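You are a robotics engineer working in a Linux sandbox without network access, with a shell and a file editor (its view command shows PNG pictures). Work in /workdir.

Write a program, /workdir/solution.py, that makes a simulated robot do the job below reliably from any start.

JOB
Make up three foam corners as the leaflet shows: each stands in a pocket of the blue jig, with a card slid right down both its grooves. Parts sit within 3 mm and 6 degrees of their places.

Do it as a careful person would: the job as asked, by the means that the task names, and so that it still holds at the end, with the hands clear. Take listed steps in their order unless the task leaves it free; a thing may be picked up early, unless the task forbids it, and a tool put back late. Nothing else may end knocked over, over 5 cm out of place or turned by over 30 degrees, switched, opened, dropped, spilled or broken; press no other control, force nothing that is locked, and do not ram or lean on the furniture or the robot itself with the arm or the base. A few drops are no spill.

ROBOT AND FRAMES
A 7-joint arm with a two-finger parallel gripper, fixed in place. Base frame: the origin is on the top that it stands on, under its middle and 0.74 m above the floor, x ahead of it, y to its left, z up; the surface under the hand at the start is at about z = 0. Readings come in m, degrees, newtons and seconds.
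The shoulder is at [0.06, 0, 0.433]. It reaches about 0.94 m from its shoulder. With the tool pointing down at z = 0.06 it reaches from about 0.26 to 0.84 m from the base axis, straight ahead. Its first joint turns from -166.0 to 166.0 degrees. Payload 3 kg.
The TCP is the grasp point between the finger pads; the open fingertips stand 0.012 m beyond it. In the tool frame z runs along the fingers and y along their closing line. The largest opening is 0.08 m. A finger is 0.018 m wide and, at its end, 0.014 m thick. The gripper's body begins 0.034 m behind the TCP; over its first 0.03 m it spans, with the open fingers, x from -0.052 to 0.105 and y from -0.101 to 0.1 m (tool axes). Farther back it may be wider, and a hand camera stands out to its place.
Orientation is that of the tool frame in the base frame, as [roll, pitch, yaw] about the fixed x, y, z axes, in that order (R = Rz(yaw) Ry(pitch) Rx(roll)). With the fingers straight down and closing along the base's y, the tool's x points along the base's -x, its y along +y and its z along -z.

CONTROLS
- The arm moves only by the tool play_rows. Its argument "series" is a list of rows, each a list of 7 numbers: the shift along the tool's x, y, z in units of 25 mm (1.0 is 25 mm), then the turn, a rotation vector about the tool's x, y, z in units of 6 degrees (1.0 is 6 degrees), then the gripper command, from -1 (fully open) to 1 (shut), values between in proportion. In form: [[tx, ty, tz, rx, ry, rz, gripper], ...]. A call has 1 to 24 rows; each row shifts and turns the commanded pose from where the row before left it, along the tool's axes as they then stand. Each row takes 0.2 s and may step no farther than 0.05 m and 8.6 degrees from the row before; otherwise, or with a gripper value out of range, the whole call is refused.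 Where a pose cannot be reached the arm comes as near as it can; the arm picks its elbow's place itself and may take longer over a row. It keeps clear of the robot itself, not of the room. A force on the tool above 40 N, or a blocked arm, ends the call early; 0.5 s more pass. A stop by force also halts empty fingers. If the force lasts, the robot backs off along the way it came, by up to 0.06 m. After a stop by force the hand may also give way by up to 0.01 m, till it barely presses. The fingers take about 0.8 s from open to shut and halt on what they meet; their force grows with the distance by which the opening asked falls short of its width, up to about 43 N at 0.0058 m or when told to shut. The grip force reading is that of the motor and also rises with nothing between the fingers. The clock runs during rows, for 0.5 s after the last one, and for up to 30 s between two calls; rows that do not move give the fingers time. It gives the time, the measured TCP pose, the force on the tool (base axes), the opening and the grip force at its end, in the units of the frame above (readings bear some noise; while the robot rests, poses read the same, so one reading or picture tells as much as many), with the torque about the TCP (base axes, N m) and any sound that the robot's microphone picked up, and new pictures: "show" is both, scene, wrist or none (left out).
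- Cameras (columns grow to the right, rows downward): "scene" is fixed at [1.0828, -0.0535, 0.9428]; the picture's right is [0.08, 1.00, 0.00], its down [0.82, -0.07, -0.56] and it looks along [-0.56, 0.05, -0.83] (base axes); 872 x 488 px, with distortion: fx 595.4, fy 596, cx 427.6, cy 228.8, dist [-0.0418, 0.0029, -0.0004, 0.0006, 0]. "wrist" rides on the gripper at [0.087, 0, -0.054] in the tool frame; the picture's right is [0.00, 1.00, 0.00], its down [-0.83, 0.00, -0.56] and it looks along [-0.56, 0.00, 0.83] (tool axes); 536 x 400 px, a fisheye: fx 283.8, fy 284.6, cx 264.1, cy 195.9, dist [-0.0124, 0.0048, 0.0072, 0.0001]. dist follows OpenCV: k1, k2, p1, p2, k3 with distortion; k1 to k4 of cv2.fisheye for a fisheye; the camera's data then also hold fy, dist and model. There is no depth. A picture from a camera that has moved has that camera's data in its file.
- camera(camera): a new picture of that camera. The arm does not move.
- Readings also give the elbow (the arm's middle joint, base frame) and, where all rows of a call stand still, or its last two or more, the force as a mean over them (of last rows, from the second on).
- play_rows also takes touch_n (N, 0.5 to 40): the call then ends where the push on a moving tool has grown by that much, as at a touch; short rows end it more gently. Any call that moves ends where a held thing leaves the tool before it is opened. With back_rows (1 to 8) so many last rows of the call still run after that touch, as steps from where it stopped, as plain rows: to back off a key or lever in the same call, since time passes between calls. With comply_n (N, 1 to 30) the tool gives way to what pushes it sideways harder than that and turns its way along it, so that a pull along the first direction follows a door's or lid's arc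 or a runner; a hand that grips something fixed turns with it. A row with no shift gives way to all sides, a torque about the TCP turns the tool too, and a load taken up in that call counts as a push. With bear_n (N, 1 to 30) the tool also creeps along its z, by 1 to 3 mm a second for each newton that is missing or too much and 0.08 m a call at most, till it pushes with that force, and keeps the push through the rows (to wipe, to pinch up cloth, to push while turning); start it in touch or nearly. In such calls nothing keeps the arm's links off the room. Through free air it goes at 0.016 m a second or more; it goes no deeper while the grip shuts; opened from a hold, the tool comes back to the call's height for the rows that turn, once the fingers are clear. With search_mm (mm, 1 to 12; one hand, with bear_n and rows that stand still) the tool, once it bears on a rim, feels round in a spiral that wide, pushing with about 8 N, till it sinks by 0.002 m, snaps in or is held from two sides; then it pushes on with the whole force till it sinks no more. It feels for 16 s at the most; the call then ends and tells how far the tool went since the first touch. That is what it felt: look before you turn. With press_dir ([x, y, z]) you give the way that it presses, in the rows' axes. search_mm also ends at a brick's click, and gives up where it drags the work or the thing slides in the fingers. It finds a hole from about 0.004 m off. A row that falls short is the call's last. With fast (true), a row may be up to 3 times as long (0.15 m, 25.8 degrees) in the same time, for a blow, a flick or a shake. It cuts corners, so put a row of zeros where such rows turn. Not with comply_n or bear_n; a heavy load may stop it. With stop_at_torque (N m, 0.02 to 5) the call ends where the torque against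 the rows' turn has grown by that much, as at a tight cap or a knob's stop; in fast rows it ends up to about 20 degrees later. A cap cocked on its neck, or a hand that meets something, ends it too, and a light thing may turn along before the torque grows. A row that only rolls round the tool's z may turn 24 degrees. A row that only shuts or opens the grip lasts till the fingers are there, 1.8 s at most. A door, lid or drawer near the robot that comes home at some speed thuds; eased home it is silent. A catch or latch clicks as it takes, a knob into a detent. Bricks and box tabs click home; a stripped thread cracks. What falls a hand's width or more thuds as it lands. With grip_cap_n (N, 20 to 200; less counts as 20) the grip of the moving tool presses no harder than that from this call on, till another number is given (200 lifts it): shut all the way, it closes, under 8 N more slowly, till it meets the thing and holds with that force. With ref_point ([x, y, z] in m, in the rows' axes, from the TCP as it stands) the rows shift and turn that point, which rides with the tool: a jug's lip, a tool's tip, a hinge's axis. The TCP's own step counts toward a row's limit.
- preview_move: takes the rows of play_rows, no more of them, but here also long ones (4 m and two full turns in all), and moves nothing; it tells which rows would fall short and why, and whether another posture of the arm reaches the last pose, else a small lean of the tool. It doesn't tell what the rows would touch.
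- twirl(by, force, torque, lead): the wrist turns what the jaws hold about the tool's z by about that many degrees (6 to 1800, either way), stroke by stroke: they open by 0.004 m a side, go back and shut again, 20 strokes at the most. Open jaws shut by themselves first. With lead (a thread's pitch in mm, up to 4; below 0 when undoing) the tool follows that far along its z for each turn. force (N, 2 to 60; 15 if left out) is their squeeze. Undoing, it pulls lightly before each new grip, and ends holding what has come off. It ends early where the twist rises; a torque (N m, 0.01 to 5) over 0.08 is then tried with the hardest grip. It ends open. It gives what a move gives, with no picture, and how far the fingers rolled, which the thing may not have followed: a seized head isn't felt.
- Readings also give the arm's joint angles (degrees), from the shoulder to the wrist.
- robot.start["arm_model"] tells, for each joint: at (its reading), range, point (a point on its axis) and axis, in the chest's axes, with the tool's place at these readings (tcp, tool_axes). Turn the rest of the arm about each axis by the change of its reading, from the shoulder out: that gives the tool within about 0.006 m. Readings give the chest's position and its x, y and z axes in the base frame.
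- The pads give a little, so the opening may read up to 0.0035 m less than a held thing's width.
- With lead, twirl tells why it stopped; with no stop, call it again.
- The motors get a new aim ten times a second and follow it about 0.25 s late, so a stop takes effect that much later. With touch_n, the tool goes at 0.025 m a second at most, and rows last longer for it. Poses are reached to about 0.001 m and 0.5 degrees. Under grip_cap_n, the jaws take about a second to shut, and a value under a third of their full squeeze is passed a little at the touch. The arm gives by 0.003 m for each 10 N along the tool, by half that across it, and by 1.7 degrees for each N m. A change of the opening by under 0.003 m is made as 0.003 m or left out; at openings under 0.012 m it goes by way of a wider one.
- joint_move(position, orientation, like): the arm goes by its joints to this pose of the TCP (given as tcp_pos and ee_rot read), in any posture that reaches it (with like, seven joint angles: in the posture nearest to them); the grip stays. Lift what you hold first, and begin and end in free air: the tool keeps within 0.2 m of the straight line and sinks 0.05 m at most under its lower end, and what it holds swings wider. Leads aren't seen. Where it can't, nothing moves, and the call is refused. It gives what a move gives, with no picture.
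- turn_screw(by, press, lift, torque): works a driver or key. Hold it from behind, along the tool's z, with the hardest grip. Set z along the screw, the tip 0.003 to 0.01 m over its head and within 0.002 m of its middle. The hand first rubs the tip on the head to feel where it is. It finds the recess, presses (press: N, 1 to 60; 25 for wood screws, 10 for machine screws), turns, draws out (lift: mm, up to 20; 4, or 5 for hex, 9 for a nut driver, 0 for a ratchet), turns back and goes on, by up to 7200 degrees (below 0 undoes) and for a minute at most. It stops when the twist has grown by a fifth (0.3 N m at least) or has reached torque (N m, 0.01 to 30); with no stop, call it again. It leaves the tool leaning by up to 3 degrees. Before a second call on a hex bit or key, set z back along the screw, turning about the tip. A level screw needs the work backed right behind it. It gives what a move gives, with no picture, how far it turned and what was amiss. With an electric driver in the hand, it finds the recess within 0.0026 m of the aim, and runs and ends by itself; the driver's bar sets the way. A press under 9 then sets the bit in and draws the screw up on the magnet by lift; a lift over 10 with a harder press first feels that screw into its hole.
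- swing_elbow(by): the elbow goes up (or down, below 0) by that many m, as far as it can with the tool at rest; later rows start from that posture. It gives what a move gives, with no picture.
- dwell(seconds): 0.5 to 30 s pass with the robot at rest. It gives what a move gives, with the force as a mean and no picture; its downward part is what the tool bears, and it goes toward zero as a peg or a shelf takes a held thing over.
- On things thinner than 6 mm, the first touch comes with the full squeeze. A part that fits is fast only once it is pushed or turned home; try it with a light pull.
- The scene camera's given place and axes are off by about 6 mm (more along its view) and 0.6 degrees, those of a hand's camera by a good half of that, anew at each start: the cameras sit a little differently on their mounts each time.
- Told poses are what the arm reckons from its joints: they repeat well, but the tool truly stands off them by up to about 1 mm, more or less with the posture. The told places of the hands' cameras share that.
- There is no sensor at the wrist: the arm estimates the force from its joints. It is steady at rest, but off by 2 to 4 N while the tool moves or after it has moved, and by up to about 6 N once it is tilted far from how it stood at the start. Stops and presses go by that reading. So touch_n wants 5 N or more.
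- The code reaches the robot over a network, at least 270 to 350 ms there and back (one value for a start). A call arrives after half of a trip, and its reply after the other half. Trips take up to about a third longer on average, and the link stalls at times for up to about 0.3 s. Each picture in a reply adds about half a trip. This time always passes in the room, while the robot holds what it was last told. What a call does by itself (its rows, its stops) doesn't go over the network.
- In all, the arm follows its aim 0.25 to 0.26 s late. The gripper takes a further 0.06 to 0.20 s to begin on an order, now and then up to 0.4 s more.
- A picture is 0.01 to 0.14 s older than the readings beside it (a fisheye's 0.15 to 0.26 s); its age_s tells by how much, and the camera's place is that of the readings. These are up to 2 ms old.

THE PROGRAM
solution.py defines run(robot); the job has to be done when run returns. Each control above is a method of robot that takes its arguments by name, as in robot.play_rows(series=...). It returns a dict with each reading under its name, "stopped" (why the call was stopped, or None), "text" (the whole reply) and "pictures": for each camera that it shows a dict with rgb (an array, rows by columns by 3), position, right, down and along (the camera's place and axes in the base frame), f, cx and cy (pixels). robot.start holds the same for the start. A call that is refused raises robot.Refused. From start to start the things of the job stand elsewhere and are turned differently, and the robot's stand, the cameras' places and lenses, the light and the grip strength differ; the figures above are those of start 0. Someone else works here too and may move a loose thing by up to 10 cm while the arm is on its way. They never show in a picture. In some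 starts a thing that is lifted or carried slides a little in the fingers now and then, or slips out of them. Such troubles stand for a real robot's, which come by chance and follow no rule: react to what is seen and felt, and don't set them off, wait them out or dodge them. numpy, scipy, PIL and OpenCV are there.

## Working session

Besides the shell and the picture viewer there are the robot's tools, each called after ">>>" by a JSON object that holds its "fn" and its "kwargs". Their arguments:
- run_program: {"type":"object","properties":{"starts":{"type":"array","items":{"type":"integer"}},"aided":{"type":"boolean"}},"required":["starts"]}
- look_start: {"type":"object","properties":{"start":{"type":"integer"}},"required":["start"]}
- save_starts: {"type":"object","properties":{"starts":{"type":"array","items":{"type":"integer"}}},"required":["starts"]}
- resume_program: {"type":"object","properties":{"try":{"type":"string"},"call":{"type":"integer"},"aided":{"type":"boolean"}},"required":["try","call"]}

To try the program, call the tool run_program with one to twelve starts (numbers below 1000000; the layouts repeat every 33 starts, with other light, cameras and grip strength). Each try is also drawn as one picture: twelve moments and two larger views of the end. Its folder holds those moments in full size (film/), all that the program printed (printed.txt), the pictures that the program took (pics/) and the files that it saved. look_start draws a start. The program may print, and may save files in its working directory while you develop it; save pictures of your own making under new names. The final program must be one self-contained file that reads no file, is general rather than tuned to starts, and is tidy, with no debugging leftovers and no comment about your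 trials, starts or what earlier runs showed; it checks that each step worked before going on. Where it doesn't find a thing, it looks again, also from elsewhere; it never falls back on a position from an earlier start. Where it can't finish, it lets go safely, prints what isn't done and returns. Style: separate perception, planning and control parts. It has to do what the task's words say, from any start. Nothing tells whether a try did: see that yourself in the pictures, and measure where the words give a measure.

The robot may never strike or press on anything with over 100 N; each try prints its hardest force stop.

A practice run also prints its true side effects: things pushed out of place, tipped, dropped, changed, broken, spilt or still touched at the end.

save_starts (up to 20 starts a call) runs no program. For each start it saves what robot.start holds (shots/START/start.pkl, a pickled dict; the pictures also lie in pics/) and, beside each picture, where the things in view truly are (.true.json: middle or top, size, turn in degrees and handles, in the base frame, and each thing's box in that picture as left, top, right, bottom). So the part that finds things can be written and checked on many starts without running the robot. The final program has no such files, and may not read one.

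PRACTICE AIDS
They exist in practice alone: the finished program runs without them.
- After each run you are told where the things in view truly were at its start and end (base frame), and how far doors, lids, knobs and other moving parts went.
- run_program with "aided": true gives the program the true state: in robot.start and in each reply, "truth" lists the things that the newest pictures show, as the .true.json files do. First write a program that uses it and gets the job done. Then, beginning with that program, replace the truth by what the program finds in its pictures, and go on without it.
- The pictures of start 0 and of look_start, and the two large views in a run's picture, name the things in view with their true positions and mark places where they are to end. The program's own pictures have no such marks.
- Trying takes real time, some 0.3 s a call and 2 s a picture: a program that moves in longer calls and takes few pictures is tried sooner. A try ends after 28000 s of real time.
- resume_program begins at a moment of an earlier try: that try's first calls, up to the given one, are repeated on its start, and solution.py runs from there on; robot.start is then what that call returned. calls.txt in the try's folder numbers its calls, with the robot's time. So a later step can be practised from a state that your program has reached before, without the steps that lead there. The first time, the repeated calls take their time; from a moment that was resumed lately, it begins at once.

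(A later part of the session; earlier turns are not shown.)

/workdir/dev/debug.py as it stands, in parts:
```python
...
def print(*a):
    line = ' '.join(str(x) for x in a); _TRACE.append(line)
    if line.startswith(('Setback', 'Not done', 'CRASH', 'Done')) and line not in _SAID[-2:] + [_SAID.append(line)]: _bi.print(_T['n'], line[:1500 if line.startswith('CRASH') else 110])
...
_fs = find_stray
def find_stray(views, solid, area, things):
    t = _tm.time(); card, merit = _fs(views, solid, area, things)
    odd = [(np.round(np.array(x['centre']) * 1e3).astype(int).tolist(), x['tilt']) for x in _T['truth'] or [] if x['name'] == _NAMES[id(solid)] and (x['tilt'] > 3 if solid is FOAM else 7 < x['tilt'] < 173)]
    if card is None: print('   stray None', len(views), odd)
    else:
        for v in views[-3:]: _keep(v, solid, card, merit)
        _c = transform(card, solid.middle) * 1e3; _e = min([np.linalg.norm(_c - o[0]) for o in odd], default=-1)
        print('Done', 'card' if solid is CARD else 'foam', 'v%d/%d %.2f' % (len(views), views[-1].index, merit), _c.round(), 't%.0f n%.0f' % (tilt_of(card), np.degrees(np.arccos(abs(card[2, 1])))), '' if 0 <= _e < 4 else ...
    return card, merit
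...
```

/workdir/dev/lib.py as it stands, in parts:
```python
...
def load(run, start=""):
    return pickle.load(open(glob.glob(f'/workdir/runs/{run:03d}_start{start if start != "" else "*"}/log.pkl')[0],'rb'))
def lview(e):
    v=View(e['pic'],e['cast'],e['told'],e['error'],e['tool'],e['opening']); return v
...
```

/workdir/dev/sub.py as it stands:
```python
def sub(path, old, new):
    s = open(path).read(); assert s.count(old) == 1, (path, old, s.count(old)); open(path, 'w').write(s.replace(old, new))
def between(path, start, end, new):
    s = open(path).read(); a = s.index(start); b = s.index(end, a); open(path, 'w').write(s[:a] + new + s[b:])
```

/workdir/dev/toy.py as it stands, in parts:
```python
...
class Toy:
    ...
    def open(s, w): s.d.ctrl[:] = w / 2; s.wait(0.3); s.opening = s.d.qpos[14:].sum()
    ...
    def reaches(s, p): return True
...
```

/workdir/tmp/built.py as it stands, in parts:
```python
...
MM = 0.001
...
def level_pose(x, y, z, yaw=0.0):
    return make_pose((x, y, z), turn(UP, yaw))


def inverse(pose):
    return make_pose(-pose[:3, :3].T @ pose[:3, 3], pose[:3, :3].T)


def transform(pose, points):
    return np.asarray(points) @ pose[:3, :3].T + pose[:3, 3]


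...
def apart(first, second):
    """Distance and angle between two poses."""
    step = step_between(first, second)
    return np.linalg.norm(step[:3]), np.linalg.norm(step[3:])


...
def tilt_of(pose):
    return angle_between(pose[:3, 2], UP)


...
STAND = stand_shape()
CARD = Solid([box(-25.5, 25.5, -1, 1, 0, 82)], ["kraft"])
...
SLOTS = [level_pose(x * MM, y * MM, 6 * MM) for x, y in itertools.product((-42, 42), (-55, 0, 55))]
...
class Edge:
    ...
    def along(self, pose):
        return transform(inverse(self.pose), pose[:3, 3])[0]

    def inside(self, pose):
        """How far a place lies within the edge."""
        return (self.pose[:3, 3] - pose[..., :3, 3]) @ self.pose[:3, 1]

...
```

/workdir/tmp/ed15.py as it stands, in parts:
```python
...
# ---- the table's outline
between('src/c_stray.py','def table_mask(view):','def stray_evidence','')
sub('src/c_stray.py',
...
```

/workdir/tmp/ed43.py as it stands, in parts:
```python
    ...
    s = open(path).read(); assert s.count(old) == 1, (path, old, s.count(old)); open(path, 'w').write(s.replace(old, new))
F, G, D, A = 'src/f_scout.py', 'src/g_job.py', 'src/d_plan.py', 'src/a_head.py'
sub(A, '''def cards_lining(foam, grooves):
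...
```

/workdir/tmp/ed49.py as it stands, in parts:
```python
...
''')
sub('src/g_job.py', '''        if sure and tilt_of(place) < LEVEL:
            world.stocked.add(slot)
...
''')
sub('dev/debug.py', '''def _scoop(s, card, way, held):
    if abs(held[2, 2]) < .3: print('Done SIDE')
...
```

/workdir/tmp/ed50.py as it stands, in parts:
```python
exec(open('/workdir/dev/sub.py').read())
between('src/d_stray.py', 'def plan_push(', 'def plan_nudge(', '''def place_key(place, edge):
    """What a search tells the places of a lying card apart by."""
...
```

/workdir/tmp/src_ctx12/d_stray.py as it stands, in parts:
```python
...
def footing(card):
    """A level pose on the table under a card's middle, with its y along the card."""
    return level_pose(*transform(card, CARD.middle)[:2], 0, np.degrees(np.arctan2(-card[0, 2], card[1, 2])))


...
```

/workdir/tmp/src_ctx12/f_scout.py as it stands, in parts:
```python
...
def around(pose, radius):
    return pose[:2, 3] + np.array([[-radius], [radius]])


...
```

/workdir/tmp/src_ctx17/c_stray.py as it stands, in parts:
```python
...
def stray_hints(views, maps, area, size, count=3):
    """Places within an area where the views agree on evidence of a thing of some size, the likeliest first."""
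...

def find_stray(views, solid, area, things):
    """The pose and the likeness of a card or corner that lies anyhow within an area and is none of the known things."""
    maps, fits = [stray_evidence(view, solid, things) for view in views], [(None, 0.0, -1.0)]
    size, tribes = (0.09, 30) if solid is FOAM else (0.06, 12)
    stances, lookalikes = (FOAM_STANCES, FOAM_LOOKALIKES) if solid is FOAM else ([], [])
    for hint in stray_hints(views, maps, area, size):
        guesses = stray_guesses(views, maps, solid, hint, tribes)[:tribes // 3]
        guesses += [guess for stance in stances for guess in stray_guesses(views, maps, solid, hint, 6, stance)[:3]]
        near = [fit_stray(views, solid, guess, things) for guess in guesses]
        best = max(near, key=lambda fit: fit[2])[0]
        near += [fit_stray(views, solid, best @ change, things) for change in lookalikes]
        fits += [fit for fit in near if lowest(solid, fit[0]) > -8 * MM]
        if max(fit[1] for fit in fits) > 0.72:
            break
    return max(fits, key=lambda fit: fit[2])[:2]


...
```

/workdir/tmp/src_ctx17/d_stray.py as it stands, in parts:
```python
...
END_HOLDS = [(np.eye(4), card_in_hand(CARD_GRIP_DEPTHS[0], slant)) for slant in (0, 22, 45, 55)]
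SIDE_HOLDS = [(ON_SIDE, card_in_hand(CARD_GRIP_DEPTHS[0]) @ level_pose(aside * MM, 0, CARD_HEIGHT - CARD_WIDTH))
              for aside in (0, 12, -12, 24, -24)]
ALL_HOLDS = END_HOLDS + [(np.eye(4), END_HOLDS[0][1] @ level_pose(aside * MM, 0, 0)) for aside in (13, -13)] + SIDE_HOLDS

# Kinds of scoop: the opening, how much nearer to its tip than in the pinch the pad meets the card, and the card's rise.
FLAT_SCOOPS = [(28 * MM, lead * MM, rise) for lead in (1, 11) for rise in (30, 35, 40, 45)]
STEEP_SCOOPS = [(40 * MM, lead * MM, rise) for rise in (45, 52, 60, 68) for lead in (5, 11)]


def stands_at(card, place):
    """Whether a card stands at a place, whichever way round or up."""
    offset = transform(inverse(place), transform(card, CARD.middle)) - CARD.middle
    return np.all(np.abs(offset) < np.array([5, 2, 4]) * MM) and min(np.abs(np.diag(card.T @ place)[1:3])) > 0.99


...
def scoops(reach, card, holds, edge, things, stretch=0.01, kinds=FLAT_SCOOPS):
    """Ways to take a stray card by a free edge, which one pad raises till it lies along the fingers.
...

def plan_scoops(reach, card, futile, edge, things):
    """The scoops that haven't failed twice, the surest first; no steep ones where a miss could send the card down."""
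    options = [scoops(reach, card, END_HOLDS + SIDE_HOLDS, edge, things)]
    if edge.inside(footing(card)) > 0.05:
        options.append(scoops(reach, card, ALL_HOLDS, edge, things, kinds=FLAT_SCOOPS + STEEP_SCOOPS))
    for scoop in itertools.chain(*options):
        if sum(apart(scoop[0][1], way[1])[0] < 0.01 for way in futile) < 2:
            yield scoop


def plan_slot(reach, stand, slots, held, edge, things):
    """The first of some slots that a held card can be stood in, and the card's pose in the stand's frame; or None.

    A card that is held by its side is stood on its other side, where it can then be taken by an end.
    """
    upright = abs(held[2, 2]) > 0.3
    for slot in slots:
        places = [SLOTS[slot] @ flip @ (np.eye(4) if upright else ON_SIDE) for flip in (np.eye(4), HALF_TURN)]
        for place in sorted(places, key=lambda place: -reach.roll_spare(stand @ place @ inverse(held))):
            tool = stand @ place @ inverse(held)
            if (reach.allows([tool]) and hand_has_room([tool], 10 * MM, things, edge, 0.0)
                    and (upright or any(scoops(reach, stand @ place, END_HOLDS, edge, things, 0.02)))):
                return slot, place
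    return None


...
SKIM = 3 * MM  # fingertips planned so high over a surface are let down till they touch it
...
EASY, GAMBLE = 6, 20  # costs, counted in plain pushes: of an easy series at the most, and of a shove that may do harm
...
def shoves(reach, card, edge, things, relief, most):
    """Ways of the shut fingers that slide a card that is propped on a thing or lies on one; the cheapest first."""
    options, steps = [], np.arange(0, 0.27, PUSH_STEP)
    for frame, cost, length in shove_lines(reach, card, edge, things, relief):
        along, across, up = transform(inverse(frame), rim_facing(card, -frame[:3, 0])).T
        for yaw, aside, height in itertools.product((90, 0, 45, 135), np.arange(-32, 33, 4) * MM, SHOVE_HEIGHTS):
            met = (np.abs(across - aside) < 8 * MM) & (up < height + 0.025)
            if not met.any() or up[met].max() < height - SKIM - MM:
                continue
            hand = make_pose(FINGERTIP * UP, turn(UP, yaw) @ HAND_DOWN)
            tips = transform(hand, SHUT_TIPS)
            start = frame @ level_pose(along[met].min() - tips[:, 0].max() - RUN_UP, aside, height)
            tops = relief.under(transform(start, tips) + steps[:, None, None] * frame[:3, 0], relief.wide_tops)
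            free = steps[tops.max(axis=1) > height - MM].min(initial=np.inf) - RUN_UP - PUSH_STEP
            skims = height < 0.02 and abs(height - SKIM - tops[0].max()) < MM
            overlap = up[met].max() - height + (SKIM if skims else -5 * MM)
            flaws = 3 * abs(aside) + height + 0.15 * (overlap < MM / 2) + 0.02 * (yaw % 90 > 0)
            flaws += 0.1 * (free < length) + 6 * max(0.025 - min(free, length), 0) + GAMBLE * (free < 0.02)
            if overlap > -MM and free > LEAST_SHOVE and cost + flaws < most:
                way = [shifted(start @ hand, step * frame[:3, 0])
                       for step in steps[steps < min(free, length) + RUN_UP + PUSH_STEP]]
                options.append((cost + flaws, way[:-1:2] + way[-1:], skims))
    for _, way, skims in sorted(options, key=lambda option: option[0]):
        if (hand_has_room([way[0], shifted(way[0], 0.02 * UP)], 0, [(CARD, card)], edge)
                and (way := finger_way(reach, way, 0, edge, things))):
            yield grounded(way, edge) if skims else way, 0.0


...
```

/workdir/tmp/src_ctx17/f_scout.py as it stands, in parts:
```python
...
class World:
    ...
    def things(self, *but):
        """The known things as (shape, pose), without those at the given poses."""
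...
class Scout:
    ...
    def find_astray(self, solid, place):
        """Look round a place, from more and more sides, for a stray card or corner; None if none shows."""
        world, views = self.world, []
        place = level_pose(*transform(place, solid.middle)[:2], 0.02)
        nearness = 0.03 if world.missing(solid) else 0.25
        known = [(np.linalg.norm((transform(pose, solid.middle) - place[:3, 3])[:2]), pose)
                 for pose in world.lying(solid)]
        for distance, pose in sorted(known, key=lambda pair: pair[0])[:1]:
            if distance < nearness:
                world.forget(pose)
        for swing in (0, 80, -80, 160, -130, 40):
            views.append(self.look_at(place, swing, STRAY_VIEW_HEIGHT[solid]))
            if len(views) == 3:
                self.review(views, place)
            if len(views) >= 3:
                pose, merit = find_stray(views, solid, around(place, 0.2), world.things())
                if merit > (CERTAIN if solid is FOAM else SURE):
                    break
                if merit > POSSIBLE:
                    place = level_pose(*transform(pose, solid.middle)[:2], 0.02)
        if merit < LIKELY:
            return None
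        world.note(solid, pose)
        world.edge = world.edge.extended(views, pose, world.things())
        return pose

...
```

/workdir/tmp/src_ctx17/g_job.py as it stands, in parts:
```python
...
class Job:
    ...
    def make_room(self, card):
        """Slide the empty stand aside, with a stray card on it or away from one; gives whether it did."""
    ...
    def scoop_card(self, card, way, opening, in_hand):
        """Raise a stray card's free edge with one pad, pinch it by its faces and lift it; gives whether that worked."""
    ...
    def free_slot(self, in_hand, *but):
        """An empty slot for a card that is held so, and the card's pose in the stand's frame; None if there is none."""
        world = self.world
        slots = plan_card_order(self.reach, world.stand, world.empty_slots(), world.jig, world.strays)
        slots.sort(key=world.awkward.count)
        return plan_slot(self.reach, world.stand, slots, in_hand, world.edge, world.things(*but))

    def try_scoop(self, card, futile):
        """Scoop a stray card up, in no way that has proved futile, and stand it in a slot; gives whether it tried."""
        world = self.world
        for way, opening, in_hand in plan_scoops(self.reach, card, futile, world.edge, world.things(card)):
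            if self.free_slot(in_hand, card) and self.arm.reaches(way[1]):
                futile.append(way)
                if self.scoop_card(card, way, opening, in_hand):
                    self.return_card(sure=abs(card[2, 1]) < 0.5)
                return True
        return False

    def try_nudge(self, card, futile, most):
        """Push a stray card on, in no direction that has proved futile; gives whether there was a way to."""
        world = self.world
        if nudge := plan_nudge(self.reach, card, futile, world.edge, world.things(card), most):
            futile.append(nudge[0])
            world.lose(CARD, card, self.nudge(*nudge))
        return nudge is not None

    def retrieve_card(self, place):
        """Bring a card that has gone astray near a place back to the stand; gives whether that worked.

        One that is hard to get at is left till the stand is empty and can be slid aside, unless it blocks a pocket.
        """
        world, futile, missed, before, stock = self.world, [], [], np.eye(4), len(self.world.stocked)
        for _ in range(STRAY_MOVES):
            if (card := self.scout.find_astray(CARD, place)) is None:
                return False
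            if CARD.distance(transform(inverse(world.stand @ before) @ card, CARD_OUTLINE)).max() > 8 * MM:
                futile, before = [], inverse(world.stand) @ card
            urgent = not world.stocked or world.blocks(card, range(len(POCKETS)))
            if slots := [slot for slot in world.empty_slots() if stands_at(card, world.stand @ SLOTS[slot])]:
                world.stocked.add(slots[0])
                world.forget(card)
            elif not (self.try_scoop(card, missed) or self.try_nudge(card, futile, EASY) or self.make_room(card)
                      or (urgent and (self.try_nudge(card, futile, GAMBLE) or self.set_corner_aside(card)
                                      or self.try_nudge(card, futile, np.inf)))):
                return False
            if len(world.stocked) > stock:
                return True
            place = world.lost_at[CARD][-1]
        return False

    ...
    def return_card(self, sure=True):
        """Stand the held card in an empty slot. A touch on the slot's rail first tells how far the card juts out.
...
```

```bash
cd /workdir && cat > tmp/ed51.py <<'E'
exec(open('/workdir/dev/sub.py').read())
p = 'src/d_stray.py'
between(p, '# Kinds of scoop:', 'def stands_at(', '''# Kinds of scoop: the opening, how much nearer to its tip than in the pinch the pad meets the card, and the card's rise.
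FLAT_OPENING, STEEP_OPENING = 28 * MM, 40 * MM
FLAT_SCOOPS = [(FLAT_OPENING, lead * MM, rise) for lead in (1, 11) for rise in (30, 35, 40, 45)]
STEEP_SCOOPS = [(STEEP_OPENING, lead * MM, rise) for rise in (45, 52, 60, 68) for lead in (5, 11)]
STEEP_SCOOPS += [(STEEP_OPENING, 17 * MM, rise) for rise in (52, 60, 68)]


''')
between(p, 'def plan_scoops(', 'def plan_slot(', '''def plan_scoops(reach, card, futile, edge, things, steep):
    """The scoops that haven't failed twice, the surest first; no steep ones where a miss could send the card down."""
    if steep and edge.inside(footing(card)) < 0.05:
        return
    holds, kinds = (ALL_HOLDS, FLAT_SCOOPS + STEEP_SCOOPS) if steep else (END_HOLDS + SIDE_HOLDS, FLAT_SCOOPS)
    for scoop in scoops(reach, card, holds, edge, things, kinds=kinds):
        if sum(apart(scoop[0][1], way[1])[0] < 0.01 for way in futile) < 2:
            yield scoop


''')
sub(p, '''            if not met.any() or up[met].max() < height - SKIM - MM:
''', '''            if not met.any() or up[met].max() < height - SKIM - MM or up[met][along[met].argmin()] > height + 0.015:
''')
p = 'src/g_job.py'
between(p, '    def try_scoop(', '    def try_nudge(', '''    def try_scoop(self, card, futile, steep=False):
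        """Scoop a stray card up, in no way that has proved futile, and stand it in a slot; gives whether it tried."""
        world = self.world
        for way, opening, in_hand in plan_scoops(self.reach, card, futile, world.edge, world.things(card), steep):
            if self.free_slot(in_hand, card) and self.arm.reaches(way[1]):
                futile.append(way)
                if self.scoop_card(card, way, opening, in_hand):
                    self.return_card(sure=opening == FLAT_OPENING)
                return True
        return False

''')
sub(p, '''            elif not (self.try_scoop(card, missed) or self.try_nudge(card, futile, EASY) or self.make_room(card)
''', '''            elif not (self.try_scoop(card, missed) or self.try_nudge(card, futile, EASY)
                      or self.try_scoop(card, missed, steep=True) or self.make_room(card)
''')
p = 'src/c_stray.py'
sub(p, '''def find_stray(views, solid, area, things):
    """The pose and the likeness of a card or corner that lies anyhow within an area and is none of the known things."""
''', '''def find_stray(views, solid, area, things, expected):
    """The pose and the likeness of a card or corner that lies anyhow within an area and is none of the known things.

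    A card that some views show edge-on gives no hint, so the search ends at the point where it is expected.
    """
''')
sub(p, "for hint in stray_hints(views, maps, area, size):", "for hint in stray_hints(views, maps, area, size) + [expected] * (solid is CARD):")
p = 'src/f_scout.py'
sub(p, '''        world, views = self.world, []
        place = level_pose(*transform(place, solid.middle)[:2], 0.02)
''', '''        world, views, expected = self.world, [], transform(place, solid.middle)
        place = level_pose(*expected[:2], 0.02)
''')
sub(p, "around(place, 0.2), world.things())", "around(place, 0.2), world.things(), expected)")
p = 'dev/debug.py'
sub(p, "def find_stray(views, solid, area, things):\n    t = _tm.time(); card, merit = _fs(views, solid, area, things)", "def find_stray(views, solid, area, things, expected):\n    t = _tm.time(); card, merit = _fs(views, solid, area, things, expected)")
sub(p, "    if card is None: print('   stray None', len(views), odd)", "    if card is None or merit < 0.3: print('   stray None', len(views), odd)")
E
python3 tmp/ed51.py; cat > tmp/t6.py <<'E'
exec(open('/workdir/dev/toy.py').read())
for st, ks in ((12, range(155, 161)), (21, range(57, 62)), (26, range(72, 77))):
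    L = load(69, st); ks = list(ks)
    k = max(i for i, e in enumerate(L[:ks[0]]) if 'plan' in e or i == 0)
    stand = [f['pose'] for e in L[:ks[0] + 3] for f in e['fits'] if f['name'] == 'card stand'][-1]
    tr = [t for t in L[ks[0]]['truth'] if t['name'] == 'kraft facing card']
    slot = min(SLOTS, key=lambda s: np.linalg.norm(transform(stand @ s, CARD.middle) - {12: (.098, .463, .047), 21: (.166, .42, .045), 26: (.169, .418, .044)}[st]))
    others = [(CARD, stand @ s) for s in SLOTS if s is not slot and any(np.linalg.norm(transform(stand @ s, CARD.middle) - t['centre']) < 0.01 for t in tr)]
    exp = transform(stand @ slot, CARD.middle); print(st, exp * 1e3, min(tr, key=lambda t: np.linalg.norm(exp - t['centre'])))
    for n in range(3, len(ks) + 1):
        t = time.time(); pose, merit = find_stray([lview(L[k]) for k in ks[:n]], CARD, around(stand @ slot, 0.2), [(STAND, stand)] + others, exp + [0.006, 0, 0])
        print(n, merit, transform(inverse(stand @ slot) @ pose, CARD.middle) * 1e3, tilt_of(pose), stands_at(pose, stand @ slot), time.time() - t)
E
python3 tmp/t6.py
```

```text
12 [ 98.29 461.22  46.71] {'name': 'kraft facing card', 'centre': [0.098, 0.46, 0.047], 'size': [0.051, 0.002, 0.082], 'yaw': 0.0, 'tilt': 180, 'foot_top_z': [0.006, 0.088]}
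3 0.4558831868263391 [ 0.78  0.7  45.84] 176.3150255296113 False 0.5343787670135498
4 0.6009680462264889 [-0.07 -0.18 44.62] 177.9317587094887 True 0.671147346496582
5 0.4856785683194244 [-0.09 -0.45 50.14] 178.52109471644323 False 0.8349287509918213
6 0.4762933559788084 [ 0.06 -0.24 49.67] 177.8819593433235 False 0.9985713958740234
21 [168.72 422.63  46.58] {'name': 'kraft facing card', 'centre': [0.166, 0.42, 0.047], 'size': [0.051, 0.002, 0.082], 'yaw': 178.0, 'tilt': 177, 'foot_top_z': [0.006, 0.088]}
3 0.9027777777777778 [ 2.38  2.01 38.64] 176.59165842094043 False 0.5022807121276855
4 0.8210526315789474 [ 2.48  2.02 38.9 ] 3.5350307579769558 False 0.6478977203369141
5 0.8153409090909091 [ 3.05  2.43 39.04] 3.1971996708528856 False 0.7987473011016846
26 [168.99 420.58  46.6 ] {'name': 'kraft facing card', 'centre': [0.17, 0.418, 0.047], 'size': [0.051, 0.002, 0.082], 'yaw': 178.0, 'tilt': 176, 'foot_top_z': [0.006, 0.088]}
3 0.6972477064220184 [ 0.42  2.67 39.09] 4.703349181917121 False 0.5343739986419678
4 0.71875 [ 0.4   2.76 39.1 ] 175.3060973720808 False 1.2744643688201904
5 0.7282913165266106 [-0.05  2.89 38.97] 4.39030776457996 False 0.8377487659454346
```

```bash
cd /workdir && ls && wc -l src/*.py && ls tmp | head -100 && cat dev/build.sh
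```

```text
__pycache__
dev
pics
runs
shots
solution.py
src
start0
tmp
   358 src/a_head.py
   298 src/b_view.py
   274 src/c_find.py
   146 src/c_stray.py
   388 src/d_plan.py
   452 src/d_stray.py
   151 src/e_control.py
   337 src/f_scout.py
   632 src/g_job.py
  3036 total
a.png
a125.png
a149.png
b.png
bad.txt
built.py
cases.pkl
cast.pkl
ctx.pkl
d_stray_49.py
e.py
ed1.py
ed12.py
ed13.py
ed14.py
ed15.py
ed16.py
ed2.py
ed24.py
ed25.py
ed26.py
ed27.py
ed28.py
ed29.py
ed3.py
ed30.py
ed31.py
ed32.py
ed33.py
ed4.py
ed40.py
ed41.py
ed42.py
ed43.py
ed44.py
ed45.py
ed46.py
ed47.py
ed48.py
ed49.py
ed5.py
ed50.py
ed51.py
ed6.py
ed7.py
ed8.py
ed9.py
ends58.png
ends58.txt
ends67.txt
final_058.py
final_067.py
g.out
geo.pkl
h.out
hard.txt
i.out
j.out
l0.txt
l1.txt
leaf.pkl
loop.txt
loop0.pkl
loop1.pkl
m.py
m0.png
m1.png
m2.png
m3.png
m4.png
m5.png
n0.png
n1.png
n2.png
src_before_stray
src_before_tumble
src_ctx10
src_ctx11
src_ctx12
src_ctx13
src_ctx14
src_ctx15
src_ctx16
src_ctx17
src_ctx6
src_ctx7
src_ctx8
src_ctx9
stray_14.pkl
stray_15.pkl
t.py
t2.py
t3.py
t4.py
t5.py
t6.py
t7.py
t8.py
toy.out
toy_base.pkl
#!/bin/bash
cd /workdir
if [ "$1" = final ]; then cat src/*.py > solution.py; else cat src/*.py dev/debug.py > solution.py; fi
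python3 -c "import ast;ast.parse(open('/workdir/solution.py').read())" && wc -l solution.py
```

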